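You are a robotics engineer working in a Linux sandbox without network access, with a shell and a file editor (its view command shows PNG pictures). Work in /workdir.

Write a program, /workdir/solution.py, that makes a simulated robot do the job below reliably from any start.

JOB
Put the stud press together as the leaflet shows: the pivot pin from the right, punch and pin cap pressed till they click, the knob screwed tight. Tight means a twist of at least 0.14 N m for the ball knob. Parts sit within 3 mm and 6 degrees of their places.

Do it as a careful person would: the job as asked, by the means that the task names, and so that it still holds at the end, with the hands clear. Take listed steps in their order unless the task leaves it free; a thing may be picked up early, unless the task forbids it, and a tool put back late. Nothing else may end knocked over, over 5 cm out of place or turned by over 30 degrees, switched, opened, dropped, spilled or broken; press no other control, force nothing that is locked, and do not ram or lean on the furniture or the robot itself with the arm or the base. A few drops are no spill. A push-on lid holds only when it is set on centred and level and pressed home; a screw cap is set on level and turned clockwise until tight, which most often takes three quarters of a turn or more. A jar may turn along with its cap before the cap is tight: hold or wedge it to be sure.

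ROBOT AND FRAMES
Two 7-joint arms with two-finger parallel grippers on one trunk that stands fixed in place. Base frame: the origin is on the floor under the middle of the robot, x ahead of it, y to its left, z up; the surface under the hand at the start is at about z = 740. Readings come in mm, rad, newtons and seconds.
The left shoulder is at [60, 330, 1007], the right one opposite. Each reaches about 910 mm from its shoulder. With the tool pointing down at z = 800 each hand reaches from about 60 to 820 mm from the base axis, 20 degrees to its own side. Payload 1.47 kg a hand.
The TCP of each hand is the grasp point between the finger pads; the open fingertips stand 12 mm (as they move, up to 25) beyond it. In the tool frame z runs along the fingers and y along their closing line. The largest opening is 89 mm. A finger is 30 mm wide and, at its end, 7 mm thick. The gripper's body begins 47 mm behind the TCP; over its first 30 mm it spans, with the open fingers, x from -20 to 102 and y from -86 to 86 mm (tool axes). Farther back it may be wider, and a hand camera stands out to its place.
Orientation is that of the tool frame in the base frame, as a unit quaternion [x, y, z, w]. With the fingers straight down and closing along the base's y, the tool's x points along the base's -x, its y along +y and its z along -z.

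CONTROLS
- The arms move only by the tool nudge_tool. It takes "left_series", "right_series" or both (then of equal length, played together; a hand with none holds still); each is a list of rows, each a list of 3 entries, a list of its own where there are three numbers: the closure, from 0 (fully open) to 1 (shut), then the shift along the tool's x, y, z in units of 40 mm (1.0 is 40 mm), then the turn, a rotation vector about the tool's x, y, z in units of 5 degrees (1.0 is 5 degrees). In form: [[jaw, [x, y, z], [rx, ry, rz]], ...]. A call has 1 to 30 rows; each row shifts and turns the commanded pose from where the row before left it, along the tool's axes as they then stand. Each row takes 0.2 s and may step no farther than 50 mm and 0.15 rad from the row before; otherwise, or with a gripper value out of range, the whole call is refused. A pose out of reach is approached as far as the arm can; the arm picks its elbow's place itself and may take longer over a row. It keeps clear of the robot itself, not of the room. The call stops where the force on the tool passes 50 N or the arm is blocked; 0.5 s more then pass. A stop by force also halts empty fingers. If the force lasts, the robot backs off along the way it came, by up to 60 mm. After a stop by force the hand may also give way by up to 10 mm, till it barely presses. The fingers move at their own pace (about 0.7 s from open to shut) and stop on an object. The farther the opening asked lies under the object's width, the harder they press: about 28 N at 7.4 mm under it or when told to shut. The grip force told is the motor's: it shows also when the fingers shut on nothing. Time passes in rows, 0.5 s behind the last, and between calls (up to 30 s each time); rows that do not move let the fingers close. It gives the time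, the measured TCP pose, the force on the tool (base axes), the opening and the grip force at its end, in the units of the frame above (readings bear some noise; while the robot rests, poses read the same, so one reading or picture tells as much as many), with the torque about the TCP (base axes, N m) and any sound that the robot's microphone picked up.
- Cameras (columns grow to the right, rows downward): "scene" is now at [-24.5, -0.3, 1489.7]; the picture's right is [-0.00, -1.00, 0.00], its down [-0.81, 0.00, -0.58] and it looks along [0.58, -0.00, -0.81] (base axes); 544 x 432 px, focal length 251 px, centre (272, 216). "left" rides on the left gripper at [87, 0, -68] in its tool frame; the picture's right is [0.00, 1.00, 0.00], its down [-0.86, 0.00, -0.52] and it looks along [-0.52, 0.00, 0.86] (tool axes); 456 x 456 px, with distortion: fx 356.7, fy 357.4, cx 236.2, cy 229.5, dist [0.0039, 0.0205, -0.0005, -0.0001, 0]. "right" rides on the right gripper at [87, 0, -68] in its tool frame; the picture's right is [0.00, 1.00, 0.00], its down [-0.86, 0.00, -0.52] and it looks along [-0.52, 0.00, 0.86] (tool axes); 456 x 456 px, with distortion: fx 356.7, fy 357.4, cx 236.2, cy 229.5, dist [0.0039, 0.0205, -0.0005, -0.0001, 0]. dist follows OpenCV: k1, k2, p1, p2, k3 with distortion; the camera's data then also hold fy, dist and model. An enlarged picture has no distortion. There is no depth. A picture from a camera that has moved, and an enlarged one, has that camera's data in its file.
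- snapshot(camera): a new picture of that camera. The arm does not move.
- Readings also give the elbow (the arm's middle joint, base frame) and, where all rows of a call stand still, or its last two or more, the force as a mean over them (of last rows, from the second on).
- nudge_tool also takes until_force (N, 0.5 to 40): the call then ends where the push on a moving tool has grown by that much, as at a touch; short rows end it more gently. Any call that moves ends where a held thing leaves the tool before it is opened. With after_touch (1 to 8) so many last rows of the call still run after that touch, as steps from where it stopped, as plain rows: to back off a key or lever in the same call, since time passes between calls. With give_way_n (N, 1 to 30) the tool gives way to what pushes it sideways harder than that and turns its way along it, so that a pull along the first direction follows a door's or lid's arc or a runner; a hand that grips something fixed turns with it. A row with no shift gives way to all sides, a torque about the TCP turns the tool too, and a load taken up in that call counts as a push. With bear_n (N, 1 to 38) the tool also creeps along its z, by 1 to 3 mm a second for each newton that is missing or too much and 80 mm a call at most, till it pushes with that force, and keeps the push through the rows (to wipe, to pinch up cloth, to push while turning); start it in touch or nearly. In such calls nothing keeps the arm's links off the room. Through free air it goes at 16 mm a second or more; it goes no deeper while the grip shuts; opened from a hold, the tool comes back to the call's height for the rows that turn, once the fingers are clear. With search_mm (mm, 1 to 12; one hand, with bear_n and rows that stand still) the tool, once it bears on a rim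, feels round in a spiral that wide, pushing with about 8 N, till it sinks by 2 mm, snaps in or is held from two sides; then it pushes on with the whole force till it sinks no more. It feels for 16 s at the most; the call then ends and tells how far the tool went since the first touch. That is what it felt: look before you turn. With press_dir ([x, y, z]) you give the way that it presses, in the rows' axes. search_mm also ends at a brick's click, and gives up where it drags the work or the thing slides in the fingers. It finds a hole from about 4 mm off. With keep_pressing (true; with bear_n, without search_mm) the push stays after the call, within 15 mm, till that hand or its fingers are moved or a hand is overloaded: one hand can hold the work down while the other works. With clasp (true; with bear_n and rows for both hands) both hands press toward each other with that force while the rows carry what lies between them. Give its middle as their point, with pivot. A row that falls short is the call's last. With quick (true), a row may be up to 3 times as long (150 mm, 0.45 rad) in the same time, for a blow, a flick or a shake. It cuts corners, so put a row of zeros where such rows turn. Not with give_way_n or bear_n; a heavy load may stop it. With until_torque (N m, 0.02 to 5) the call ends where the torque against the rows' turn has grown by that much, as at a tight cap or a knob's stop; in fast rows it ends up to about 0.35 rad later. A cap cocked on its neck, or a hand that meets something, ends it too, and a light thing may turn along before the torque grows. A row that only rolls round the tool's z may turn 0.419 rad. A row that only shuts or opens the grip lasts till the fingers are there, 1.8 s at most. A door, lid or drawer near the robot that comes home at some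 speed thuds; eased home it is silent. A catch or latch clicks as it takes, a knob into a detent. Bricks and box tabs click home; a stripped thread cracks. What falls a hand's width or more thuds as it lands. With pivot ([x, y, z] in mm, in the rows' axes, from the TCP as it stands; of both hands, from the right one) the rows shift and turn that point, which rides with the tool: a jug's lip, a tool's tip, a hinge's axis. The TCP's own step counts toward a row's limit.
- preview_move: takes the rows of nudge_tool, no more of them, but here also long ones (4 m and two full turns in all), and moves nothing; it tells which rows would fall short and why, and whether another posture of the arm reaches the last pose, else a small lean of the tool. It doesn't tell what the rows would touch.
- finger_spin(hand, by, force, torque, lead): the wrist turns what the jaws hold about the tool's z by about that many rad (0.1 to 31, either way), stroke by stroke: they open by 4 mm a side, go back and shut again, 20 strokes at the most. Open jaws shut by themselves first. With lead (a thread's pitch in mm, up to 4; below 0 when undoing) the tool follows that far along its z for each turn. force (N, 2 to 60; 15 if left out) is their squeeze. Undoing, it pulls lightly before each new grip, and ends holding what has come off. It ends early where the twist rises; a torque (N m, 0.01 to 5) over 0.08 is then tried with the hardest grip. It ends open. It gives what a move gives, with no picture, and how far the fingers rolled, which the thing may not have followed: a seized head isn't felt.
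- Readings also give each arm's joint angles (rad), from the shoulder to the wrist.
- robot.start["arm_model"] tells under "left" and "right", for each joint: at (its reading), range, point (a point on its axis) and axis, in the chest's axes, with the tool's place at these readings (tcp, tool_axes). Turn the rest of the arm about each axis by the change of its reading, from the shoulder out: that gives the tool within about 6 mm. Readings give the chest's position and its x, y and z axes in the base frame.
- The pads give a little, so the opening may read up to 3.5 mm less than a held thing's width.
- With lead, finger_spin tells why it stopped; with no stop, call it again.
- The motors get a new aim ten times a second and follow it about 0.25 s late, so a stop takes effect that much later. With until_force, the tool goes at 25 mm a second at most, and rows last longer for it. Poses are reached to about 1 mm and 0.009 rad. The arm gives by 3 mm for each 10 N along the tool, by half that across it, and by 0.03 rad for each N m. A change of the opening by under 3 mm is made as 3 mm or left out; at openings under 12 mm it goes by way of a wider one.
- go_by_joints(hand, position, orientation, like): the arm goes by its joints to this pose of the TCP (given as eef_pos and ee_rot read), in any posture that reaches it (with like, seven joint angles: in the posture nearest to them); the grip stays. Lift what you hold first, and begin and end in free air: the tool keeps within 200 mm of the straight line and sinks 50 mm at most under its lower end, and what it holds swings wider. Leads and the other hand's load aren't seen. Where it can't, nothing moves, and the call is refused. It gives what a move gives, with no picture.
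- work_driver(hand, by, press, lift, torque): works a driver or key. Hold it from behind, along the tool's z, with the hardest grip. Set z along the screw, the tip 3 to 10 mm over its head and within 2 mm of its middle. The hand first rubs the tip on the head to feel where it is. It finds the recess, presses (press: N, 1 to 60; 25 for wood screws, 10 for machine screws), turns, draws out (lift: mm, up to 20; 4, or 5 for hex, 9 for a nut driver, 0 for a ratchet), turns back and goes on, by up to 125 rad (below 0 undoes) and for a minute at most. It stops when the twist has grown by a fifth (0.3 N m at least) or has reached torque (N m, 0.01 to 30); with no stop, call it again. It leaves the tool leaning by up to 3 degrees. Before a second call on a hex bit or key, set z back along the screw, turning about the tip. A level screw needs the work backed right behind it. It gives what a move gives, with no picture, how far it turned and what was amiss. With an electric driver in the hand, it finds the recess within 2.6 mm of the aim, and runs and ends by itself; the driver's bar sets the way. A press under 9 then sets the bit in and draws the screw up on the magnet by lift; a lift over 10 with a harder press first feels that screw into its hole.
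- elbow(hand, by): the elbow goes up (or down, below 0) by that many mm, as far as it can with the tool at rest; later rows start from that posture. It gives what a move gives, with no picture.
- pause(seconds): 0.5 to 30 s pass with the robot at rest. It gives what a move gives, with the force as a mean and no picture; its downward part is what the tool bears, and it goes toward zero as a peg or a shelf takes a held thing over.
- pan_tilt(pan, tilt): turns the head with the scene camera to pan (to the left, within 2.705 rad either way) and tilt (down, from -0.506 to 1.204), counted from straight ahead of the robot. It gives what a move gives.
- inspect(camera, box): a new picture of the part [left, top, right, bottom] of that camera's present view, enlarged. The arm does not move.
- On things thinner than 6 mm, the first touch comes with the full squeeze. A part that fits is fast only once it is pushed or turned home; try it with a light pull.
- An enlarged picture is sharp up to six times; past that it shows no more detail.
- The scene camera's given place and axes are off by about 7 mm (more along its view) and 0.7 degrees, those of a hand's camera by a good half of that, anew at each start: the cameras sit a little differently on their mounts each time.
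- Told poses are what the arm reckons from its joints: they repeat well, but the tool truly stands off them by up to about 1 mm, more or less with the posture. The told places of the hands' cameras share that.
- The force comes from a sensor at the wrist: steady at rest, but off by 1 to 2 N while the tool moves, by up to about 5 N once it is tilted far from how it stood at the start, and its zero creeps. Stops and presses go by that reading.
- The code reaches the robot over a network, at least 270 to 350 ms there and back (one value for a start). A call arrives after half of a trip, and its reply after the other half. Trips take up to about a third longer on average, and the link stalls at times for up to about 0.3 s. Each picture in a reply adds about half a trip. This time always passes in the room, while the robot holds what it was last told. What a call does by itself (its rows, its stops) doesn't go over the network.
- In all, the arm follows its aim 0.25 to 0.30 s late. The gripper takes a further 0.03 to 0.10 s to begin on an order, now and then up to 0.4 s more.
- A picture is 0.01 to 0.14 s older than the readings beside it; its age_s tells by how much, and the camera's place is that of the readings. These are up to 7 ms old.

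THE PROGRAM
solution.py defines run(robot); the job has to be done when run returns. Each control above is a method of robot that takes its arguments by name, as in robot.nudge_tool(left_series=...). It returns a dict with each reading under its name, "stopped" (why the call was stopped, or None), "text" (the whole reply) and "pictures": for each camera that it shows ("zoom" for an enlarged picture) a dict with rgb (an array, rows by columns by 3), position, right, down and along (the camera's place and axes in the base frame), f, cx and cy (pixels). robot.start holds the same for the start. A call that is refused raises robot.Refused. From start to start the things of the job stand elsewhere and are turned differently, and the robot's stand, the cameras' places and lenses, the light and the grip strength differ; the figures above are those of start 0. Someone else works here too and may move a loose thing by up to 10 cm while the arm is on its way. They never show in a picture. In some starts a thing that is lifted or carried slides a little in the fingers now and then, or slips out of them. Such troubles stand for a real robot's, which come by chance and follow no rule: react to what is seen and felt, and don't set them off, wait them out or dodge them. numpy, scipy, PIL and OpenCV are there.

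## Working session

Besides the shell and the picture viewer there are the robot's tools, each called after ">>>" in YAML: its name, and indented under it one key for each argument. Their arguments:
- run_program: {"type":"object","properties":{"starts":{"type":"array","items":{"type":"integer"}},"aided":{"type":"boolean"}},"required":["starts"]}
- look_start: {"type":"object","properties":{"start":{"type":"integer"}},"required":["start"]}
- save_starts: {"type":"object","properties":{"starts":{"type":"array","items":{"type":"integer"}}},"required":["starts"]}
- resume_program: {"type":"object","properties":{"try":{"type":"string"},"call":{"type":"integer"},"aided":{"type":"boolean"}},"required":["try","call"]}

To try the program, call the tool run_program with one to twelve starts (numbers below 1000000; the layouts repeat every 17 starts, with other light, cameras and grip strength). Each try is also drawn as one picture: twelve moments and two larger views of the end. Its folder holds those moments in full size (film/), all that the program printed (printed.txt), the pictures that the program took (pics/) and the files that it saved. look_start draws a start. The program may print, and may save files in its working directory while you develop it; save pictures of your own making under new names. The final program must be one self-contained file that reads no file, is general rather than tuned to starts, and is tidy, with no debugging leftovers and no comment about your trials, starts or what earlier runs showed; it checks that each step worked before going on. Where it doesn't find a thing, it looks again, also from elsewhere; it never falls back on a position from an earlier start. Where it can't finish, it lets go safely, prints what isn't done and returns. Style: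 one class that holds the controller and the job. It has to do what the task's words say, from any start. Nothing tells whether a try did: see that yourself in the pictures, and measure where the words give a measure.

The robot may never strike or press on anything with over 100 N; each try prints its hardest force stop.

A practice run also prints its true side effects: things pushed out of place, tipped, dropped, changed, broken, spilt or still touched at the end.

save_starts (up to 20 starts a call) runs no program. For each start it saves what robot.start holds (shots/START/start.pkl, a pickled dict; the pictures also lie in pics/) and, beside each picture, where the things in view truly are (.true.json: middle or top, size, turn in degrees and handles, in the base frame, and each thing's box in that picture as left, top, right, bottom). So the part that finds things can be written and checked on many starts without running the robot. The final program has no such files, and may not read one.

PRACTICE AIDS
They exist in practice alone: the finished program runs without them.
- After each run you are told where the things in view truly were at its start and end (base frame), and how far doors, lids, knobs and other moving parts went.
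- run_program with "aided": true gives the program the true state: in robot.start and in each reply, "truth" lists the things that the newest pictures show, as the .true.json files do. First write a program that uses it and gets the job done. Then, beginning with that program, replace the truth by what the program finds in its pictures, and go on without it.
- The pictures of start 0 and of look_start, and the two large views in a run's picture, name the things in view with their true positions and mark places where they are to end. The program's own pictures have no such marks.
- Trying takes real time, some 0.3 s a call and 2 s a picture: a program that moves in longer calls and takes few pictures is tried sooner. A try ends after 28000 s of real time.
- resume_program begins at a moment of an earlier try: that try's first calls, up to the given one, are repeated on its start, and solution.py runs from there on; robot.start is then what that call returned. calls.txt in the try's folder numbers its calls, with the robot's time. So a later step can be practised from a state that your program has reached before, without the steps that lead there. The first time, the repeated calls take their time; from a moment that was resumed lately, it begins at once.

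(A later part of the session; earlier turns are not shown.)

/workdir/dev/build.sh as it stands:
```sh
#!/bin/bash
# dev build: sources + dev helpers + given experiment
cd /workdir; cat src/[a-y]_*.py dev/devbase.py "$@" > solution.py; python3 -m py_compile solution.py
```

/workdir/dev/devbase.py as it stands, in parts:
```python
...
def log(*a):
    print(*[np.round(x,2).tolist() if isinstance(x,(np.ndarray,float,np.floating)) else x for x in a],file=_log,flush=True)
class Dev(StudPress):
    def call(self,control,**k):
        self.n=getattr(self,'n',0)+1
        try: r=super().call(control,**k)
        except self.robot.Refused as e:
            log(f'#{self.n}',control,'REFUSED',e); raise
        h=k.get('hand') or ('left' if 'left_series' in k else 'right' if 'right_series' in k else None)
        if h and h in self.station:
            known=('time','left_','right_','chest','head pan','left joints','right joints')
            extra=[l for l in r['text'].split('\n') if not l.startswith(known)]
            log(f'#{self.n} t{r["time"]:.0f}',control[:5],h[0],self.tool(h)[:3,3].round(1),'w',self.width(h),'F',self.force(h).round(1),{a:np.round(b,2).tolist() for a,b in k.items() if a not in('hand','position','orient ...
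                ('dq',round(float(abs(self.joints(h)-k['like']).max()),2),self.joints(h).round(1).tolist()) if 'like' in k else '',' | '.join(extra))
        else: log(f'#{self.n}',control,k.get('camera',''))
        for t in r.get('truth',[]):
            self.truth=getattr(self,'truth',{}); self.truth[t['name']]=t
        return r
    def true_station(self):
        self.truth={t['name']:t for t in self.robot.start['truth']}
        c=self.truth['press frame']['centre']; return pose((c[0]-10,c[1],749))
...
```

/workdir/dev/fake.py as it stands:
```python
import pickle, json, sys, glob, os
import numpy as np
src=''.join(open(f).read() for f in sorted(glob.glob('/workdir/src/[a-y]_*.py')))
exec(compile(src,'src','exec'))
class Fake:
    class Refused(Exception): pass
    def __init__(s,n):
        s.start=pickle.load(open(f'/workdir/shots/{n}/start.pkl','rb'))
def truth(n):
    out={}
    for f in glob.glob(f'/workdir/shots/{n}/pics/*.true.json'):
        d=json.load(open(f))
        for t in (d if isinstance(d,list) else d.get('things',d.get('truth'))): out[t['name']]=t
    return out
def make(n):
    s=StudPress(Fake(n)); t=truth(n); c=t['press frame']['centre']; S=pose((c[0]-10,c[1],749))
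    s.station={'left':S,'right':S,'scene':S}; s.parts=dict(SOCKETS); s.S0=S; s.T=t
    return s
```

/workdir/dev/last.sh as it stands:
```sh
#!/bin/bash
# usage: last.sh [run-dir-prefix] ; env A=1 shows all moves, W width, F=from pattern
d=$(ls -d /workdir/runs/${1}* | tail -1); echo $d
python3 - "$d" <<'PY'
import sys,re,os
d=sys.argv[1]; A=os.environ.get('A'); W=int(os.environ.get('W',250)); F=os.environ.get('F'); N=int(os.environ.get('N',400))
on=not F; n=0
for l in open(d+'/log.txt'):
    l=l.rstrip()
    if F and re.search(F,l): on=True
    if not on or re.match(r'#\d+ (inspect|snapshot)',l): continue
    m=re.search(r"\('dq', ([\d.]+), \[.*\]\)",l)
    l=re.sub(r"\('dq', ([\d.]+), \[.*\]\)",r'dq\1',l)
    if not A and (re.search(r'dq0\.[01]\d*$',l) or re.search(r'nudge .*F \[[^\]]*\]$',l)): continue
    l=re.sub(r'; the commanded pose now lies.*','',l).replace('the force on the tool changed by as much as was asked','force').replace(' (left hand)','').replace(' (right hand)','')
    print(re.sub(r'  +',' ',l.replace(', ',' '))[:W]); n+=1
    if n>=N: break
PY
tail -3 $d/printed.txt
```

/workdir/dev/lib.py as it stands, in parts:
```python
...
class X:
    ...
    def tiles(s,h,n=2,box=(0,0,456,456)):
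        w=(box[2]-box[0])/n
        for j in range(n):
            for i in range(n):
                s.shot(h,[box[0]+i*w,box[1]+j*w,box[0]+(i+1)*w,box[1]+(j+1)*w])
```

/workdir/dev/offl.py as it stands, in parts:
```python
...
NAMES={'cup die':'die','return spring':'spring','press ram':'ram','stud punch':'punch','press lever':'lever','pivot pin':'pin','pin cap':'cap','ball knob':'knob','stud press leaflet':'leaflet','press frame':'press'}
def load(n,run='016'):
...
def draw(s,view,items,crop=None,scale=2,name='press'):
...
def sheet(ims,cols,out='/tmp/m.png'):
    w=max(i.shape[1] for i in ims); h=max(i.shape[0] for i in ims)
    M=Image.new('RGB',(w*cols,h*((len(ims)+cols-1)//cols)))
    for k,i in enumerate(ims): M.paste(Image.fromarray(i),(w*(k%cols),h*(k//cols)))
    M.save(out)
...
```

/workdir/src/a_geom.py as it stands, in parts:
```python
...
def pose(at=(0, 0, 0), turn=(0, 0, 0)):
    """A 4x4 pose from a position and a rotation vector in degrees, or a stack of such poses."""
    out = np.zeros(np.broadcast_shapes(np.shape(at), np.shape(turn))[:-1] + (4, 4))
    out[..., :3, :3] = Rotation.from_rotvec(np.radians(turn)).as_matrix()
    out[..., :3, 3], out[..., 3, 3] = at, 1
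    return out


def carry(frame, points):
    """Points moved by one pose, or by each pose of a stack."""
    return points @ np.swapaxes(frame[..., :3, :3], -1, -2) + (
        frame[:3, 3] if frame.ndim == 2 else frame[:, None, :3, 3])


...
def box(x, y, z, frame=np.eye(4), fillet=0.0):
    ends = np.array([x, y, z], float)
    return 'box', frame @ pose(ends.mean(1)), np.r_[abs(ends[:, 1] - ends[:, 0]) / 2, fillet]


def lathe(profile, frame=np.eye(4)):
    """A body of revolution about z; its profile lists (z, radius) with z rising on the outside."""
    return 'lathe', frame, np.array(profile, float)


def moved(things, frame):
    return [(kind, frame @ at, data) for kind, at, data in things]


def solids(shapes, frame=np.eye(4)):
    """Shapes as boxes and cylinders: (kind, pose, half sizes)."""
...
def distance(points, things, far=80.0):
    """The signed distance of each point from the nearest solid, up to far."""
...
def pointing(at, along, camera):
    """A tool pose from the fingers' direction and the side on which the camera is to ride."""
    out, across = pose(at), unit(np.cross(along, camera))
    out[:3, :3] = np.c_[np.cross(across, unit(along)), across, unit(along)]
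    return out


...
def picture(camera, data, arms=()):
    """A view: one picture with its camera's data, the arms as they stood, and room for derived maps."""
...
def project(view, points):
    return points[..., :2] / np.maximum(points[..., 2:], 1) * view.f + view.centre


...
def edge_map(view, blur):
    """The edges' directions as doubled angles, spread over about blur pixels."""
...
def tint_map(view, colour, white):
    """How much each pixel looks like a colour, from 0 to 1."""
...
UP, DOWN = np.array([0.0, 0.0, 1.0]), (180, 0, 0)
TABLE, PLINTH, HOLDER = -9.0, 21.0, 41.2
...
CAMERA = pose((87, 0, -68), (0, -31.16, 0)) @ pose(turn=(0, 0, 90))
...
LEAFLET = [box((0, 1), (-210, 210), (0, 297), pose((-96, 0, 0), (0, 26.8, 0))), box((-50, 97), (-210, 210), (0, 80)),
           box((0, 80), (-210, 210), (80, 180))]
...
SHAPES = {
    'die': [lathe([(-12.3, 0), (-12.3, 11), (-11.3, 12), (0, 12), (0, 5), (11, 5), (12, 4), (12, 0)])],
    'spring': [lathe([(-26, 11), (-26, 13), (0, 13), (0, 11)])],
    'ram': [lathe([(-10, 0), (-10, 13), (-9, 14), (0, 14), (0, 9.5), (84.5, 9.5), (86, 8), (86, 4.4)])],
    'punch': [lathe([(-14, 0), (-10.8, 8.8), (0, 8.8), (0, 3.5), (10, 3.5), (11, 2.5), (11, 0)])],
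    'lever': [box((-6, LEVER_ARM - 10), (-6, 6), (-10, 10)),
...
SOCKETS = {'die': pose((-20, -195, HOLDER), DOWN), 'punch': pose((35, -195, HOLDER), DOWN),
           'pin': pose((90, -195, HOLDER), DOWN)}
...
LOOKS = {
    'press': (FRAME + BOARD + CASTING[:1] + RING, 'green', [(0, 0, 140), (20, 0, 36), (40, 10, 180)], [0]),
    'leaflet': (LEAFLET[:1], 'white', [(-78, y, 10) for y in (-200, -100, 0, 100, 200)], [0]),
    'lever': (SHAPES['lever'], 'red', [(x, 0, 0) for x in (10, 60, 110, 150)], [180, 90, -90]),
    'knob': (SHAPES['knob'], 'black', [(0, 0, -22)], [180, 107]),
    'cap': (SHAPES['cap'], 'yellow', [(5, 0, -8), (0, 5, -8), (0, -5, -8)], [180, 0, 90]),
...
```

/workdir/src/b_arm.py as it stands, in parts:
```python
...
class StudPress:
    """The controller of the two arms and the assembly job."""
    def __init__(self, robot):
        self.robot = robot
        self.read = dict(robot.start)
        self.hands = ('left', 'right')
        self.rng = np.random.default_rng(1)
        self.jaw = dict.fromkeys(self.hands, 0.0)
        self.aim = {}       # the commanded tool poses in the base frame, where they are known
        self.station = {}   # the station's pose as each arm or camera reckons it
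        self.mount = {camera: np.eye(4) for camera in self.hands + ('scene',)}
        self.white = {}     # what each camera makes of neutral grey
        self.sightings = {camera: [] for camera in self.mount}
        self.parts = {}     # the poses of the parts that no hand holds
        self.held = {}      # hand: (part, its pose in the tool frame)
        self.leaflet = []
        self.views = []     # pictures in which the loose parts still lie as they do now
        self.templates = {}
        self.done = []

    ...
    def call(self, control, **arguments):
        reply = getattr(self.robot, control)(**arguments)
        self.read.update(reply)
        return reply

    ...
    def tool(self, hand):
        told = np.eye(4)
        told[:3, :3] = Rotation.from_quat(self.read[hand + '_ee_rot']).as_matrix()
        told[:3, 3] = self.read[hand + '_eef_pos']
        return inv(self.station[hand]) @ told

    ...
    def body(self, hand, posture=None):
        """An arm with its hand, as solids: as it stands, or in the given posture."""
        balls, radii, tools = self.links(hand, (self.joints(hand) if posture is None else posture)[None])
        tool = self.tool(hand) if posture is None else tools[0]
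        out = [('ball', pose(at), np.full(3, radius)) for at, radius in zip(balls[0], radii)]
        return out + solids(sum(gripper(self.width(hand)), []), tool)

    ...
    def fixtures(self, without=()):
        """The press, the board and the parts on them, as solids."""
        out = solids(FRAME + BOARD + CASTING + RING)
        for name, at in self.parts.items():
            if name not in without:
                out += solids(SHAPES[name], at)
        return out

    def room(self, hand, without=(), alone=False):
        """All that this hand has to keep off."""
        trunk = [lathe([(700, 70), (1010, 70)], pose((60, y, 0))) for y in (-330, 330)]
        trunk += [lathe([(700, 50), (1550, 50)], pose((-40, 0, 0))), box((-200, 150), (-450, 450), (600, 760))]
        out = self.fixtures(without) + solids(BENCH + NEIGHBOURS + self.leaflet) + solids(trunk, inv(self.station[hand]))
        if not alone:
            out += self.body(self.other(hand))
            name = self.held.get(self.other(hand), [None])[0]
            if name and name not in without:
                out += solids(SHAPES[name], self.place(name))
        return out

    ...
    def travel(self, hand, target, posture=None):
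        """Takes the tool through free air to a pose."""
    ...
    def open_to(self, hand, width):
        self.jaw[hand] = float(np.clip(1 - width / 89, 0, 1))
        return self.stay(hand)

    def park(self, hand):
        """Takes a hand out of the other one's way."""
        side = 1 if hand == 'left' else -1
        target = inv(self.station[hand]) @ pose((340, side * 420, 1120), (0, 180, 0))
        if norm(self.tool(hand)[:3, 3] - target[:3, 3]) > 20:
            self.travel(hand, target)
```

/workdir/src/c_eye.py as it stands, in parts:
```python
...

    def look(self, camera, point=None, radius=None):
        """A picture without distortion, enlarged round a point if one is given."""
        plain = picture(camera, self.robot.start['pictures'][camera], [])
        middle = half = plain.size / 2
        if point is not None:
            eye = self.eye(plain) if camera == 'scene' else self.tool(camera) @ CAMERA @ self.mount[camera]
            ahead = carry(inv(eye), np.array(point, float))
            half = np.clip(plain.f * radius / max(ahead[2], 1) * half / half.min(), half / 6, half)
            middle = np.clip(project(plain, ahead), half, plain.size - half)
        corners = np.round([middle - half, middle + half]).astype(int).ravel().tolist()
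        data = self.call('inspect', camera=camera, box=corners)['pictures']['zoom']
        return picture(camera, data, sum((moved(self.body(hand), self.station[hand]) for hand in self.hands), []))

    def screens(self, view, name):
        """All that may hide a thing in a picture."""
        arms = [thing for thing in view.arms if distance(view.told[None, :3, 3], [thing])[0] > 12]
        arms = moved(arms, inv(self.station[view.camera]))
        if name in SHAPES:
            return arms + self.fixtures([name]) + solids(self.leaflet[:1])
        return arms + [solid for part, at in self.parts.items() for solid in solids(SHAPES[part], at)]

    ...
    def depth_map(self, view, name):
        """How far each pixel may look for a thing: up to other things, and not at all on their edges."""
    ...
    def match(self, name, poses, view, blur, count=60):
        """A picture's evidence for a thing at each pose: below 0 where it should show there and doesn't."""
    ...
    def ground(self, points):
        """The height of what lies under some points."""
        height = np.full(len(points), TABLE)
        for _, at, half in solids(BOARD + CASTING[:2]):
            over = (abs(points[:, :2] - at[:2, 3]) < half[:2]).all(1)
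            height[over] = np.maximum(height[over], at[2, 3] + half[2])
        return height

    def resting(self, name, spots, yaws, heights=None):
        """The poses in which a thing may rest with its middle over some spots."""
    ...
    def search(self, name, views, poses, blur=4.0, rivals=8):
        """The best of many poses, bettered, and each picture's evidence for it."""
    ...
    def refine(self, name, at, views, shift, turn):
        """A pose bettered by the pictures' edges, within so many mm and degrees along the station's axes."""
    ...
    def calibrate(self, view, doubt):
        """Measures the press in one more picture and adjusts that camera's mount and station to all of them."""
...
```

View /tmp/m.png

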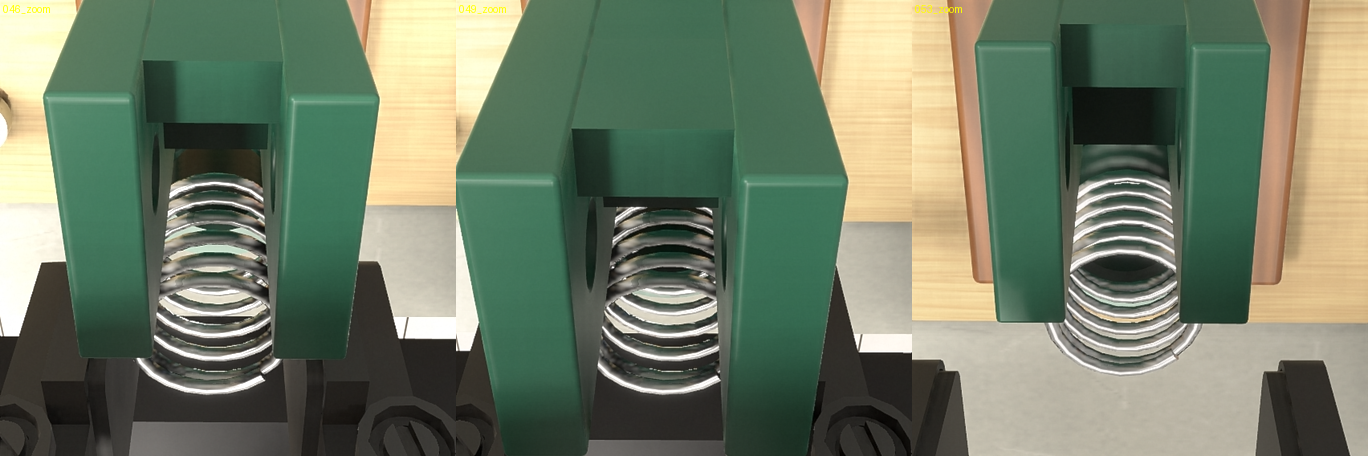

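```bash
cd /workdir && python3 - <<'EOF'
p='src/c_eye.py'; s=open(p).read()
a=s.index('    def look('); b=s.index('    def screens(')
s=s[:a]+'''    def look(self, camera, point=None, radius=None, tiles=1):
        """An undistorted picture, enlarged round a point if one is given, put together from tiles."""
        plain = self.plain[camera]
        middle = half = plain.size / 2
        if point is not None:
            eye = self.eye(plain) if camera == 'scene' else self.tool(camera) @ CAMERA @ self.mount[camera]
            ahead = carry(inv(eye), np.array(point, float))
            half = np.clip(plain.f * radius / max(ahead[2], 1) * half / half.min(), half / 6, half)
            middle = np.clip(project(plain, ahead), half, plain.size - half)
        whole, side = None, 2 * half / (0.95 * tiles + 0.05)
        for corner in itertools.product(range(tiles), repeat=2):
            corner = middle - half + 0.95 * side * corner
            corners = np.round([corner, corner + side]).astype(int).ravel().tolist()
            tile = self.call('inspect', camera=camera, box=corners)['pictures']['zoom']
            if whole is None:
                size = (np.array(tile['rgb'].shape[:2]) * (0.95 * tiles + 0.05)).astype(int) - 8 * (tiles - 1)
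                whole = dict(tile, rgb=np.zeros((*size, 3), np.uint8))
            scale = whole['f'] / tile['f']
            shift = [whole[key] - 0.5 - scale * (tile[key] - 0.5) for key in ('cx', 'cy')]
            cv2.warpAffine(np.array(tile['rgb'], np.uint8), np.c_[np.eye(2) * scale, shift], size[::-1], whole['rgb'],
                           cv2.INTER_CUBIC, cv2.BORDER_TRANSPARENT)
        return picture(camera, whole, sum((moved(self.body(hand), self.station[hand]) for hand in self.hands), []))

'''+s[b:]
s+='''
    def find_press(self):
        """Finds the press with the head's camera, turning the head if need be, and then the leaflet."""
        spots = np.mgrid[250:800:12, -400:400:12].reshape(2, -1).T
        poses = self.resting('press', spots, np.arange(-32, 33, 4), heights=119)
        for turn in (None, (0.0, 0.95), (0.4, 0.85), (-0.4, 0.85)):
            if turn:
                self.call('pan_tilt', pan=turn[0], tilt=turn[1])
            self.station['scene'] = self.station['left']
            wide = self.plain['scene'] = self.look('scene')
            at, evidence = self.search('press', [wide], poses, 10, 3)
            self.station['scene'] = self.station['scene'] @ at
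            if evidence[0] > 0.15 and self.calibrate(self.look('scene', (0, 0, 0), 330), 5):
                break
        else:
            raise RuntimeError("the press can't be found")
        self.station = dict.fromkeys(self.station, self.station['scene'])
        spots = np.mgrid[200:520:14, -400:480:14].reshape(2, -1).T
        at, evidence = self.search('leaflet', [wide], self.resting('leaflet', spots, np.arange(-40, 41, 4)), 10, 3)
        stand = pose((*at[:2, 3], TABLE), UP * np.degrees(np.arctan2(at[1, 0], at[0, 0])))
        self.leaflet = moved(LEAFLET, stand) if evidence[0] > 0.2 else [box((200, 500), (-200, 500), (TABLE, 270))]

    def outlooks(self, hand):
        """Tool poses from which a hand's camera sees its side of the board; the first two see all of it."""
        side = 1 if hand == 'left' else -1
        return [pointing((-30, side * 150, 340), (-0.25, 0, -1), (-1, 0, 0)),
                pointing((10, side * 150, 340), (0.25, 0, -1), (1, 0, 0)),
                pointing((-10, side * 70, 290), (0, -side * 0.2, -1), (0, side, 0)),
                pointing((0, side * 150, 225), (0.1, -side, -0.15), UP)]

    def set_up(self):
        """Finds the press, measures it with each camera and takes the first survey pictures."""
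        for hand in self.hands:
            self.open_to(hand, 89)
            self.park(hand)
        self.find_press()
        self.parts = dict(SOCKETS)
        self.views = [self.look('scene', (30, 0, 0), 330, 2)]
        for hand in self.hands:
            for k, outlook in enumerate(self.outlooks(hand)):
                self.travel(hand, outlook)
                view = self.look(hand, tiles=2) if k < 2 else self.look(hand, (10, 0, 130), 130)
                self.calibrate(view, 4 if self.sightings[hand] else 12)
                self.views += [view] * (k < 2)
            if len(self.sightings[hand]) < 3:
                raise RuntimeError(f"the {hand} camera can't make out the press")
            self.park(hand)
        for view in self.views:
            view.maps.clear()
'''
open(p,'w').write(s)
p='src/b_arm.py'; s=open(p).read()
s=s.replace("""        self.station = {}   # the station's pose as each arm or camera reckons it
        self.mount = {camera: np.eye(4) for camera in self.hands + ('scene',)}
""","""        self.plain = {camera: picture(camera, data) for camera, data in robot.start['pictures'].items()}
        self.station = dict.fromkeys(self.plain, pose((0, 0, 749)))  # as each arm or camera reckons it
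        self.mount = dict.fromkeys(self.plain, np.eye(4))            # each camera's offset from its told place
""")
s=s.replace("""        if not alone:
            out += self.body(""","""        if len(self.parts) + len(self.held) < len(SHAPES):
            out += solids([box((-250, 300), (-300, 320), (TABLE, 100))])
        if not alone:
            out += self.body(""")
open(p,'w').write(s)
EOF
cat > dev/e4.py <<'EOF'
def run(robot):
    s=Dev(robot); s.S0=s.true_station(); t=_time.process_time()
    s.set_up()
    for h in s.station:
        D=inv(s.S0)@s.station[h]; log(h,D[:3,3],Rotation.from_matrix(D[:3,:3]).as_rotvec(degrees=True),s.mount[h][:3,3],len(s.sightings[h]))
    log('cpu',_time.process_time()-t)
    dump(s,'state.pkl')
EOF
cat >> dev/devbase.py <<'EOF'
def pack(v):
    d=dict(vars(v)); d['maps']={}; d.pop('image'); d['rgb']=cv2.imencode('.png',np.clip(v.rgb-1.5,0,255).astype(np.uint8))[1]; return d
def dump(s,name):
    d={k:v for k,v in s.__dict__.items() if k not in('robot','read','templates','sightings','views','plain')}
    d['read']={k:v for k,v in s.read.items() if k!='pictures'}; d['views']=[pack(v) for v in s.views]
    d['plain']={k:pack(v) for k,v in s.plain.items()}
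    _pickle.dump(d,open(name,'wb'))
EOF
sed -i 's/if h and h in self.station:/if h:/' dev/devbase.py
dev/build.sh dev/e4.py; df -h /workdir | tail -1
```

```text
/dev/vda        252G  1.6G   80G   2% /
```

>>> run_program:
  starts: [0]
  aided: true

```text
start 0: the program ran to its end; ended at 79 s after 52 calls; force stops 0; side effects: none; picture: runs/017_start0/film.png
truly, at the start (base frame, mm): cup die middle [450.0, -235.0, 791.0], turned -90.0 degrees; return spring middle [640.0, 61.0, 752.0], turned -87.0 degrees; press ram middle [516.0, 111.0, 797.0], turned -79.0 degrees; press lever middle [477.0, -155.0, 765.0], turned -90.0 degrees; pivot pin middle [560.0, -235.0, 777.0], turned 90.0 degrees; stud punch middle [505.0, -235.0, 792.0], turned -90.0 degrees; pin cap middle [463.0, 137.0, 756.0], turned -43.0 degrees; ball knob middle [403.0, 54.0, 768.0], turned -170.0 degrees; press frame middle [480.0, -40.0, 857.0], turned -90.0 degrees; press board middle [475.0, -40.0, 765.0], turned -90.0 degrees; yellow t-shirt middle [410.0, -427.0, 766.0], its own corners (two of the hem, then the upper outer ends) [[466.0, -382.0, 760.0], [464.0, -414.0, 745.0], [407.0, -399.0, 745.0], [464.0, -531.0, 745.0]], the middle of its top edge [376.0, -443.0, 748.0], 23% lying open; folded teal t-shirt middle [485.0, 336.0, 770.0], turned -89.0 degrees
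truly, at the end (base frame, mm): cup die middle [450.0, -235.0, 791.0], turned -90.0 degrees; return spring middle [640.0, 61.0, 752.0], turned -87.0 degrees; press ram middle [516.0, 111.0, 797.0], turned -79.0 degrees; press lever middle [477.0, -155.0, 765.0], turned -90.0 degrees; pivot pin middle [560.0, -235.0, 777.0], turned 90.0 degrees; stud punch middle [505.0, -235.0, 792.0], turned -90.0 degrees; pin cap middle [463.0, 137.0, 756.0], turned -43.0 degrees; ball knob middle [403.0, 54.0, 768.0], turned -170.0 degrees; yellow t-shirt middle [410.0, -427.0, 766.0], its own corners (two of the hem, then the upper outer ends) [[466.0, -382.0, 760.0], [464.0, -414.0, 745.0], [407.0, -399.0, 745.0], [464.0, -531.0, 745.0]], the middle of its top edge [376.0, -443.0, 748.0], 23% lying open; folded teal t-shirt middle [485.0, 336.0, 770.0], turned -89.0 degrees; folded teal t-shirt middle [491.0, 342.0, 750.0], turned -91.0 degrees; shirt tray middle [520.0, -435.0, 760.0], turned -90.0 degrees
```

```bash
cd /workdir && dev/last.sh; cat >> dev/offl.py <<'EOF'
def unpack(d):
    v=SimpleNamespace(**d); v.raw=cv2.imdecode(v.rgb,1); v.rgb=v.raw.astype(np.float32)+2; v.image=np.sqrt(v.rgb*(120/np.median(v.rgb)))*16; return v
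def state(path):
    d=pickle.load(open(glob.glob(f'/workdir/runs/{path}')[0],'rb')); r=Fake(0); s=StudPress(r); s.__dict__.update(d)
    s.views=[unpack(v) for v in s.views]; s.plain={k:unpack(v) for k,v in s.plain.items()}
    r.start=dict(r.start,**{k:s.read[k] for k in('arm_model','chest axes','chest position')})
    s.T={NAMES[k]:v for k,v in getattr(s,'truth',{}).items() if k in NAMES}
    return s
EOF
cat > /tmp/t2.py <<'EOF'
exec(open('/workdir/dev/offl.py').read())
s=state('017_start0/state.pkl')
sheet([draw(s,v,[(LOOKS['press'][0],np.eye(4))],scale=1) for v in (s.views[0],s.views[1])],2)
EOF
python3 /tmp/t2.py; du -sh runs/017*
```

```text
/workdir/runs/017_start0
scene [-2.33 -2.76 -5.31] [0.0 0.0 -0.47] [-0.0 0.0 -0.01] 1
right [-0.85 -0.83 -0.2] [-0.01 0.02 0.13] [-1.38 3.28 3.43] 4
left [0.67 -1.36 0.46] [-0.08 0.03 0.07] [-0.18 -0.76 -3.15] 4
cpu 12.62
16M	runs/017_start0
```

View /tmp/m.png

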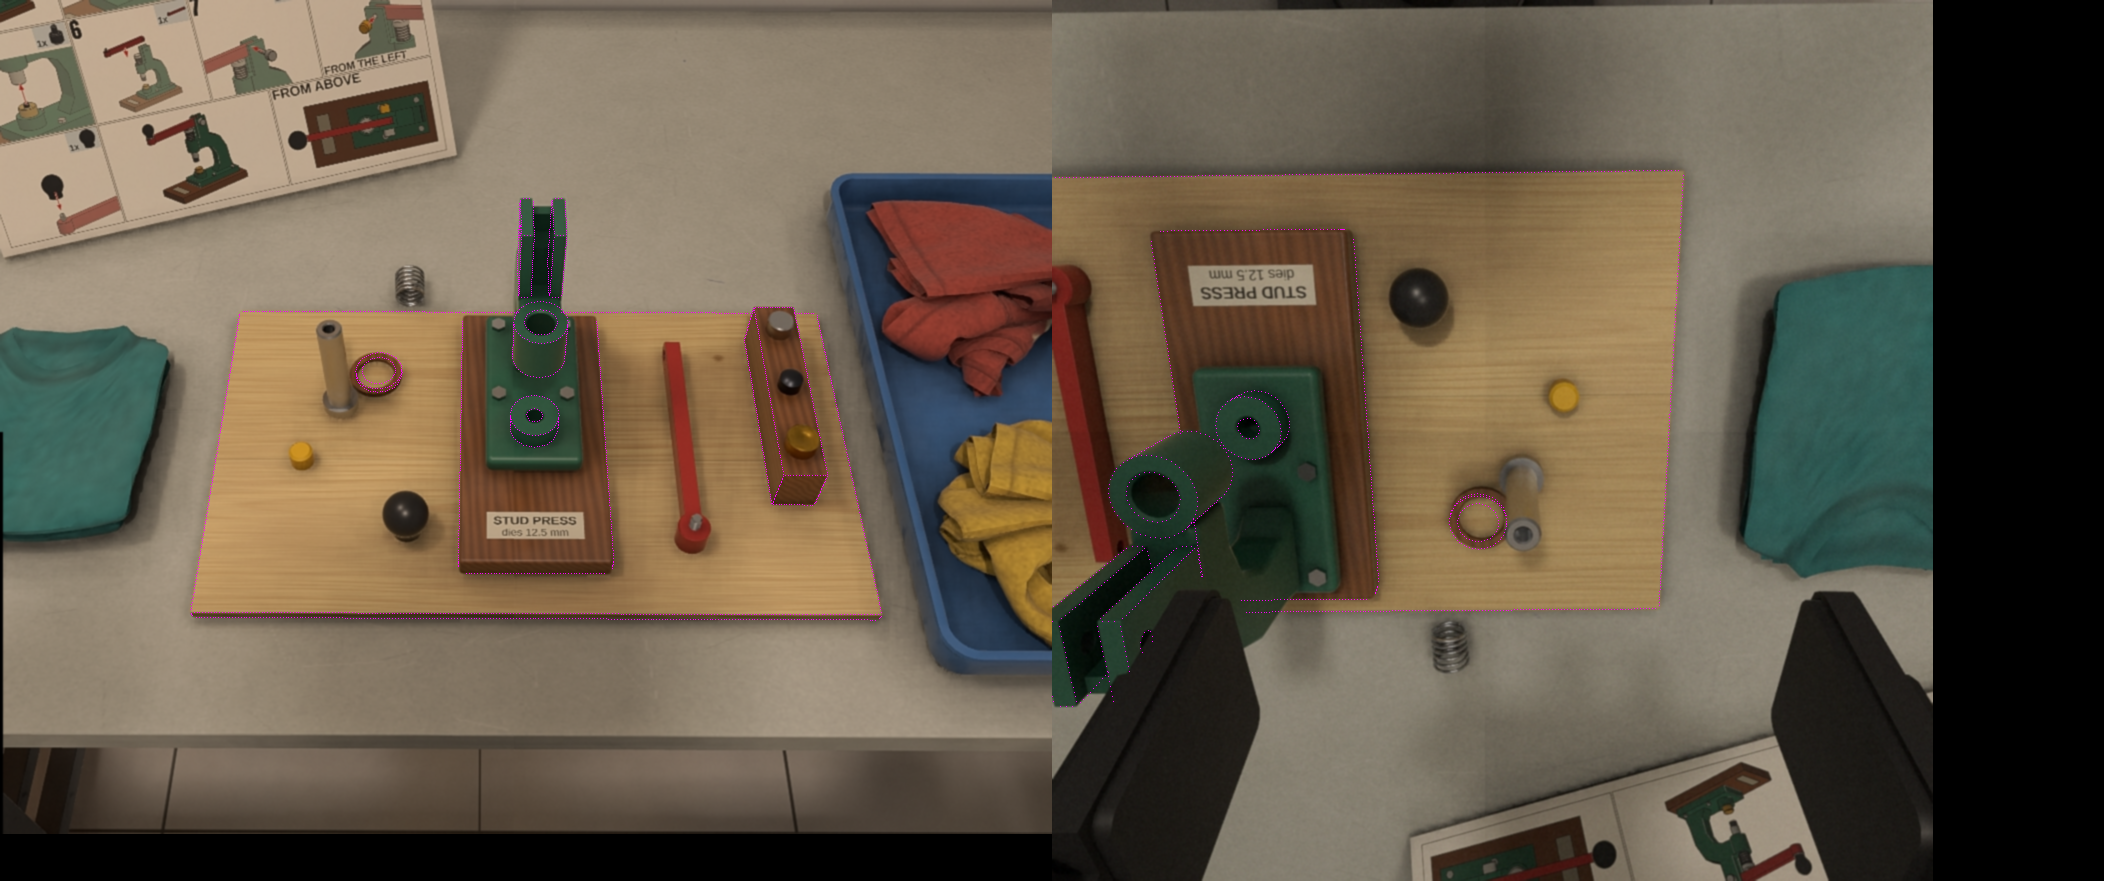

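>>> run_program:
  starts: [9,3,13]
  aided: true

```text
start 9: the program ran to its end; ended at 86 s after 53 calls; force stops 0; side effects: none; picture: runs/018_start9/film.png
truly, at the start (base frame, mm): cup die middle [400.0, -135.0, 791.0], turned -90.0 degrees; return spring middle [309.0, 245.0, 762.0], turned -35.0 degrees; press ram middle [612.0, 200.0, 782.0], turned 156.0 degrees; press lever middle [427.0, -55.0, 765.0], turned -90.0 degrees; pivot pin middle [510.0, -135.0, 777.0], turned 90.0 degrees; stud punch middle [455.0, -135.0, 792.0], turned -90.0 degrees; pin cap middle [373.0, 218.0, 756.0], turned 91.0 degrees; ball knob middle [296.0, 159.0, 768.0], turned 26.0 degrees; press frame middle [430.0, 60.0, 857.0], turned -90.0 degrees; yellow t-shirt middle [360.0, -327.0, 766.0], its own corners (two of the hem, then the upper outer ends) [[416.0, -282.0, 760.0], [414.0, -314.0, 745.0], [357.0, -299.0, 745.0], [414.0, -431.0, 745.0]], the middle of its top edge [326.0, -343.0, 748.0], 23% lying open; shirt tray middle [470.0, -335.0, 760.0], turned -90.0 degrees; press board middle [425.0, 60.0, 765.0], turned -90.0 degrees; red t-shirt middle [585.0, -327.0, 767.0], its own corners (two of the hem, then the upper outer ends) [[675.0, -308.0, 746.0], [604.0, -249.0, 759.0], [530.0, -240.0, 755.0], [621.0, -429.0, 745.0]], the middle of its top edge [478.0, -295.0, 758.0], 24% lying open; folded teal t-shirt middle [435.0, 436.0, 770.0], turned -89.0 degrees; folded teal t-shirt middle [441.0, 442.0, 750.0], turned -91.0 degrees; stud press leaflet middle [737.0, 344.0, 873.0], turned -99.0 degrees
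truly, at the end (base frame, mm): cup die middle [400.0, -135.0, 791.0], turned -90.0 degrees; return spring middle [309.0, 245.0, 762.0], turned -35.0 degrees; press ram middle [612.0, 200.0, 782.0], turned 156.0 degrees; press lever middle [427.0, -55.0, 765.0], turned -90.0 degrees; pivot pin middle [510.0, -135.0, 777.0], turned 90.0 degrees; stud punch middle [455.0, -135.0, 792.0], turned -90.0 degrees; pin cap middle [373.0, 218.0, 756.0], turned 91.0 degrees; ball knob middle [296.0, 159.0, 768.0], turned 26.0 degrees; folded teal t-shirt middle [435.0, 436.0, 770.0], turned -89.0 degrees; yellow t-shirt middle [360.0, -327.0, 766.0], its own corners (two of the hem, then the upper outer ends) [[416.0, -282.0, 760.0], [414.0, -314.0, 745.0], [357.0, -299.0, 745.0], [414.0, -431.0, 745.0]], the middle of its top edge [326.0, -343.0, 748.0], 23% lying open; folded teal t-shirt middle [441.0, 442.0, 750.0], turned -91.0 degrees; address label middle [533.0, -585.0, 815.0], turned -90.0 degrees; shirt tray middle [470.0, -335.0, 760.0], turned -90.0 degrees; brown mailer left inner wall middle [365.0, -631.0, 741.0], turned to 0.0 degrees (shut 90.0, open 0.0); red t-shirt middle [585.0, -327.0, 767.0], its own corners (two of the hem, then the upper outer ends) [[675.0, -308.0, 746.0], [604.0, -249.0, 759.0], [530.0, -240.0, 755.0], [621.0, -429.0, 745.0]], the middle of its top edge [478.0, -295.0, 758.0], 24% lying open; label feeder middle [576.0, -585.0, 777.0], turned -90.0 degrees
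truly, parts that move: brown mailer left inner wall turns from 90 (shut) to 0 (open) degrees: 0 at the start, 0 to 0 on the way, 0 at the end

start 3: the program ran to its end; ended at 79 s after 52 calls; force stops 0; side effects: none; picture: runs/018_start3/film.png
truly, at the start (base frame, mm): cup die middle [450.0, -235.0, 791.0], turned -90.0 degrees; return spring middle [347.0, 101.0, 762.0], turned -147.0 degrees; press ram middle [673.0, 196.0, 752.0], turned 105.0 degrees; press lever middle [425.0, -187.0, 765.0], turned 95.0 degrees; pivot pin middle [560.0, -235.0, 777.0], turned 90.0 degrees; stud punch middle [505.0, -235.0, 792.0], turned -90.0 degrees; pin cap middle [430.0, 110.0, 756.0], turned 60.0 degrees; ball knob middle [483.0, 56.0, 768.0], turned -88.0 degrees; press frame middle [480.0, -40.0, 857.0], turned -90.0 degrees; press board middle [475.0, -40.0, 765.0], turned -90.0 degrees; yellow t-shirt middle [410.0, -427.0, 766.0], its own corners (two of the hem, then the upper outer ends) [[466.0, -382.0, 760.0], [464.0, -414.0, 745.0], [407.0, -399.0, 745.0], [464.0, -531.0, 745.0]], the middle of its top edge [376.0, -443.0, 748.0], 23% lying open; folded teal t-shirt middle [485.0, 336.0, 770.0], turned -89.0 degrees; folded teal t-shirt middle [491.0, 342.0, 750.0], turned -91.0 degrees; shirt tray middle [520.0, -435.0, 760.0], turned -90.0 degrees; red t-shirt middle [636.0, -427.0, 767.0], its own corners (two of the hem, then the upper outer ends) [[725.0, -408.0, 746.0], [654.0, -349.0, 759.0], [580.0, -340.0, 755.0], [671.0, -529.0, 745.0]], the middle of its top edge [528.0, -395.0, 758.0], 24% lying open
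truly, at the end (base frame, mm): cup die middle [450.0, -235.0, 791.0], turned -90.0 degrees; return spring middle [347.0, 101.0, 762.0], turned -147.0 degrees; press ram middle [673.0, 196.0, 752.0], turned 105.0 degrees; press lever middle [425.0, -187.0, 765.0], turned 95.0 degrees; pivot pin middle [560.0, -235.0, 777.0], turned 90.0 degrees; stud punch middle [505.0, -235.0, 792.0], turned -90.0 degrees; pin cap middle [430.0, 110.0, 756.0], turned 60.0 degrees; ball knob middle [483.0, 56.0, 768.0], turned -88.0 degrees; yellow t-shirt middle [410.0, -427.0, 766.0], its own corners (two of the hem, then the upper outer ends) [[466.0, -382.0, 760.0], [464.0, -414.0, 745.0], [407.0, -399.0, 745.0], [464.0, -531.0, 745.0]], the middle of its top edge [376.0, -443.0, 748.0], 23% lying open; folded teal t-shirt middle [485.0, 336.0, 770.0], turned -89.0 degrees; folded teal t-shirt middle [491.0, 342.0, 750.0], turned -91.0 degrees; shirt tray middle [520.0, -435.0, 760.0], turned -90.0 degrees

start 13: the program ran to its end; ended at 78 s after 52 calls; force stops 0; side effects: none; picture: runs/018_start13/film.png
truly, at the start (base frame, mm): cup die middle [450.0, -235.0, 791.0], turned -90.0 degrees; return spring middle [606.0, 110.0, 762.0], turned 57.0 degrees; press ram middle [373.0, -184.0, 797.0], turned 72.0 degrees; press lever middle [513.0, -167.0, 765.0], turned -100.0 degrees; pivot pin middle [560.0, -235.0, 777.0], turned 90.0 degrees; stud punch middle [505.0, -235.0, 792.0], turned -90.0 degrees; pin cap middle [446.0, 133.0, 756.0], turned 144.0 degrees; ball knob middle [320.0, 114.0, 759.0], turned -110.0 degrees; press frame middle [480.0, -40.0, 857.0], turned -90.0 degrees; yellow t-shirt middle [410.0, -427.0, 766.0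], its own corners (two of the hem, then the upper outer ends) [[466.0, -382.0, 760.0], [464.0, -414.0, 745.0], [407.0, -399.0, 745.0], [464.0, -531.0, 745.0]], the middle of its top edge [376.0, -443.0, 748.0], 23% lying open; press board middle [475.0, -40.0, 765.0], turned -90.0 degrees; folded teal t-shirt middle [485.0, 336.0, 770.0], turned -89.0 degrees; shirt tray middle [520.0, -435.0, 760.0], turned -90.0 degrees
truly, at the end (base frame, mm): cup die middle [450.0, -235.0, 791.0], turned -90.0 degrees; return spring middle [606.0, 110.0, 762.0], turned 57.0 degrees; press ram middle [373.0, -184.0, 797.0], turned 72.0 degrees; press lever middle [513.0, -167.0, 765.0], turned -100.0 degrees; pivot pin middle [560.0, -235.0, 777.0], turned 90.0 degrees; stud punch middle [505.0, -235.0, 792.0], turned -90.0 degrees; pin cap middle [446.0, 133.0, 756.0], turned 144.0 degrees; ball knob middle [320.0, 114.0, 759.0], turned -110.0 degrees; yellow t-shirt middle [410.0, -427.0, 766.0], its own corners (two of the hem, then the upper outer ends) [[466.0, -382.0, 760.0], [464.0, -414.0, 745.0], [407.0, -399.0, 745.0], [464.0, -531.0, 745.0]], the middle of its top edge [376.0, -443.0, 748.0], 23% lying open; folded teal t-shirt middle [485.0, 336.0, 770.0], turned -89.0 degrees; folded teal t-shirt middle [491.0, 342.0, 750.0], turned -91.0 degrees; shirt tray middle [520.0, -435.0, 760.0], turned -90.0 degrees
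```

```bash
cd /workdir && cat > /tmp/t1.py <<'EOF'
exec(open('/workdir/dev/offl.py').read())
names=sys.argv[1].split(',')
if 'rib' in sys.argv:
    LOOKS['spring']=([lathe([(z,r) for z in (-25,-20.2,-15.4,-10.6,-5.8,-1) for z,r in ((z-.9,11.5),(z,13),(z+.9,11.5))])],)+LOOKS['spring'][1:]
if 'rib2' in sys.argv:
    LOOKS['spring']=([lathe([(z-1,11),(z,13),(z+1,11)]) for z in (-25,-19,-13,-7,-1)],)+LOOKS['spring'][1:]
for f in sorted(glob.glob('/workdir/runs/01[78]*/state.pkl')):
    s=state(f[14:]); print(f[14:-10])
    V=s.views
    spots=np.mgrid[-250:330:6,-300:330:6].reshape(2,-1).T
    for name in ('lever','knob','cap','ram','spring'):
        t=time.time()
        sp=spots[distance(np.c_[spots,s.ground(spots)+12],s.fixtures())>5]
        if name not in names: sp=sp[norm(sp-(s.T[name]['centre']-s.S0[:3,3])[:2],axis=1)<15]
        poses=s.resting(name,sp,np.arange(0,360,10))
        at,sc=s.search(name,V,poses,rivals=8 if name in names else 2)
        s.parts[name]=at
        mid=carry(at,np.mean(LOOKS[name][2],0))
        tr=s.T.get(name)
        if name in names:
            print('  ',name,mid,'ax',at[:3,2],'true',tr and (np.array(tr['centre'])-s.S0[:3,3],tr['tilt']),sc,round(time.time()-t,1))
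            if name in('ram','spring'):
                sp2=sp[norm(sp-mid[:2],axis=1)>60]; at2,sc2=s.search(name,V,s.resting(name,sp2,np.arange(0,360,15))); print('       second',carry(at2,np.mean(LOOKS[name][2],0)),sc2)
EOF
python3 /tmp/t1.py knob,ram,spring > /tmp/o1 & (python3 /tmp/t1.py spring rib;  python3 /tmp/t1.py spring rib2) > /tmp/o2; wait; cat /tmp/o1 /tmp/o2
```

```text
017_start0
   knob [-67.03  93.68  20.97] ax [-0.02 -0.02 -1.  ] true (array([-67.,  94.,  19.]), 0) [0.44 0.48 0.52 0.07 0.27] 7.7
   ram [ 45.65 150.71  47.97] ax [ 0. -0.  1.] true (array([ 46., 151.,  48.]), 0) [ 0.37  0.32  0.53 -0.   -0.  ] 22.0
       second [  0.85 -75.52  11.61] [0.03 0.03 0.   0.09 0.11]
   spring [170.5  101.38   2.04] ax [ 1.    0.02 -0.06] true (array([170., 101.,   3.]), 90) [0.22 0.3  0.33 0.   0.04] 10.5
       second [ 66.46 123.76  13.66] [ 0.    0.16  0.03 -0.    0.02]
018_start13
   knob [-149.17  154.03   12.64] ax [-0.21 -0.06 -0.98] true (array([-150.,  154.,   10.]), 0) [ 0.29  0.51  0.5  -0.    0.13] 7.8
   ram [ -96.59 -143.41   47.71] ax [-0.  0.  1.] true (array([ -97., -144.,   48.]), 0) [ 0.2  -0.   -0.    0.5   0.44] 19.8
       second [  1.52 -87.71   9.26] [0.03 0.02 0.   0.11 0.09]
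   spring [136.06 149.41  12.75] ax [ 0.06 -0.01 -1.  ] true (array([136., 150.,  13.]), 0) [ 0.16  0.25  0.49 -0.   -0.  ] 10.5
       second [194.84 128.04   2.12] [ 0.08  0.19  0.18 -0.   -0.  ]
018_start3
   knob [12.95 95.96 21.7 ] ax [ 0.06 -0.01 -1.  ] true (array([13., 96., 19.]), 0) [0.43 0.52 0.54 0.3  0.  ] 7.5
   ram [205.04 235.6    1.38] ax [ 1.   -0.   -0.04] true (array([203., 236.,   3.]), 93) [ 0.27  0.19  0.13 -0.   -0.  ] 18.6
       second [-120.6   141.29   48.44] [-0.09  0.4   0.01 -0.    0.04]
   spring [-122.79  139.85   11.34] ax [ 0.   -0.08 -1.  ] true (array([-123.,  141.,   13.]), 0) [ 0.23  0.33  0.29 -0.    0.11] 10.0
       second [ 67.74 124.48  12.59] [0.1  0.13 0.15 0.06 0.  ]
018_start9
   knob [-124.1    98.74   21.12] ax [ 0.19 -0.13 -0.97] true (array([-124.,   99.,   19.]), 0) [ 0.39  0.5   0.44 -0.    0.43] 7.5
   ram [  1.52 -75.    11.04] ax [ 0.01 -1.   -0.06] true (array([192., 140.,  33.]), 48) [0.01 0.01 0.   0.1  0.14] 20.0
       second [  83.13 -250.66   35.52] [-0.02 -0.   -0.    0.04  0.14]
   spring [-110.63  184.97   12.15] ax [ 0.02  0.04 -1.  ] true (array([-111.,  185.,   13.]), 0) [ 0.26  0.41  0.31 -0.    0.  ] 9.9
       second [ 67.7  124.57  12.63] [ 0.07  0.13  0.18 -0.01 -0.  ]
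017_start0
   spring [170.23 101.05   2.46] ax [ 1.    0.07 -0.02] true (array([170., 101.,   3.]), 90) [0.17 0.2  0.28 0.   0.05] 11.0
       second [ 159.02 -271.96    3.  ] [ 0.05 -0.   -0.    0.07  0.12]
018_start13
   spring [137.22 149.65  11.08] ax [-0.06  0.   -1.  ] true (array([136., 150.,  13.]), 0) [ 0.15  0.15  0.58 -0.   -0.  ] 10.2
       second [ 172.91 -271.84    2.37] [-0.01 -0.   -0.    0.07  0.11]
018_start3
   spring [-123.55  140.77   12.67] ax [ 0.09 -0.01 -1.  ] true (array([-123.,  141.,   13.]), 0) [ 0.14  0.41  0.2  -0.    0.06] 11.1
       second [ -0.75 -74.34   9.75] [-0.06  0.11 -0.    0.14  0.  ]
018_start9
   spring [-111.08  185.33   14.14] ax [-0.06  0.07 -1.  ] true (array([-111.,  185.,   13.]), 0) [ 0.21  0.45  0.18 -0.    0.  ] 9.7
       second [ 175.26 -270.52    2.95] [ 0.05 -0.   -0.    0.08  0.11]
017_start0
   spring [170.42 101.44   2.35] ax [ 1.    0.02 -0.04] true (array([170., 101.,   3.]), 90) [0.1  0.11 0.3  0.   0.08] 10.1
       second [ -2.03 -85.61   7.11] [-0.02  0.12  0.    0.1  -0.03]
018_start13
   spring [138.21 150.1   10.83] ax [ 0.13  0.04 -0.99] true (array([136., 150.,  13.]), 0) [ 0.1   0.12  0.54 -0.   -0.  ] 10.9
       second [134.56  34.16  10.57] [-0.05 -0.05  0.11  0.    0.13]
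018_start3
   spring [-123.57  140.8    14.6 ] ax [-0.04  0.01 -1.  ] true (array([-123.,  141.,   13.]), 0) [ 0.14  0.35  0.19 -0.    0.03] 10.1
       second [-6.62 94.92  7.72] [-0.02  0.09 -0.02  0.13 -0.  ]
018_start9
   spring [-111.11  185.67   11.14] ax [ 0.03  0.04 -1.  ] true (array([-111.,  185.,   13.]), 0) [ 0.16  0.44  0.14 -0.    0.  ] 11.4
       second [ -3.47 -77.7   12.57] [-0.01  0.05  0.    0.15 -0.06]
```

```bash
cd /workdir && cat > /tmp/t2.py <<'EOF'
exec(open('/workdir/dev/offl.py').read())
s=state('018_start9/state.pkl'); V=s.views
print(s.leaflet[0][1], s.T.get('leaflet'), s.S0[:3,3])
at=pose((192,140,33),(0,48,0))@pose((0,0,-38))
at,sh=s.refine('ram',at,V[:3],[3]*3,[3]*3); print(at,sh)
for b in (4,3,2,1): print(b,[s.match('ram',at[None],v,b)[0].round(2) for v in V])
ims=[]
for v in V[:2]:
    ims.append(draw(s,v,[(SHAPES['ram'],at),(s.leaflet[:1],np.eye(4))],((192,140,33),200),2))
    d=s.depth_map(v,'ram'); w=SimpleNamespace(**vars(v)); w.raw=np.dstack([np.clip(d/4,0,255)]*3).astype(np.uint8); ims.append(draw(s,w,[(SHAPES['ram'],at)],((192,140,33),200),2))
    w.raw=(np.dstack([tint_map(v,'steel',s.white[v.camera])]*3)*255).astype(np.uint8); ims.append(draw(s,w,[(SHAPES['ram'],at)],((192,140,33),200),2))
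    e=edge_map(v,5); w.raw=np.clip(128+127*np.dstack([e[...,0]]*3),0,255).astype(np.uint8); ims.append(draw(s,w,[(SHAPES['ram'],at)],((192,140,33),200),2))
sheet(ims,4)
EOF
python3 /tmp/t2.py
```

```text
[[  0.88   0.16   0.45 288.16]
 [ -0.14   0.99  -0.07 284.23]
 [ -0.45   0.     0.89 123.32]
 [  0.     0.     0.     1.  ]] {'name': 'stud press leaflet', 'centre': [737.0, 344.0, 873.0], 'size': [420.0, 193.0, 265.0], 'yaw': -99.0, 'tilt': 0, 'foot_top_z': [740.0, 1005.0]} [420.  60. 749.]
[[  0.67  -0.     0.74 164.42]
 [ -0.     1.     0.   139.28]
 [ -0.74  -0.     0.67   6.34]
 [  0.     0.     0.     1.  ]] [0.92 0.8  0.87]
4 [np.float64(-0.07), np.float64(0.2), np.float64(0.23), np.float64(0.0), np.float64(-0.0)]
3 [np.float64(0.04), np.float64(0.2), np.float64(0.21), np.float64(0.0), np.float64(-0.0)]
2 [np.float64(0.14), np.float64(0.23), np.float64(0.16), np.float64(0.0), np.float64(-0.0)]
1 [np.float64(0.16), np.float64(0.18), np.float64(0.1), np.float64(0.0), np.float64(-0.0)]
```

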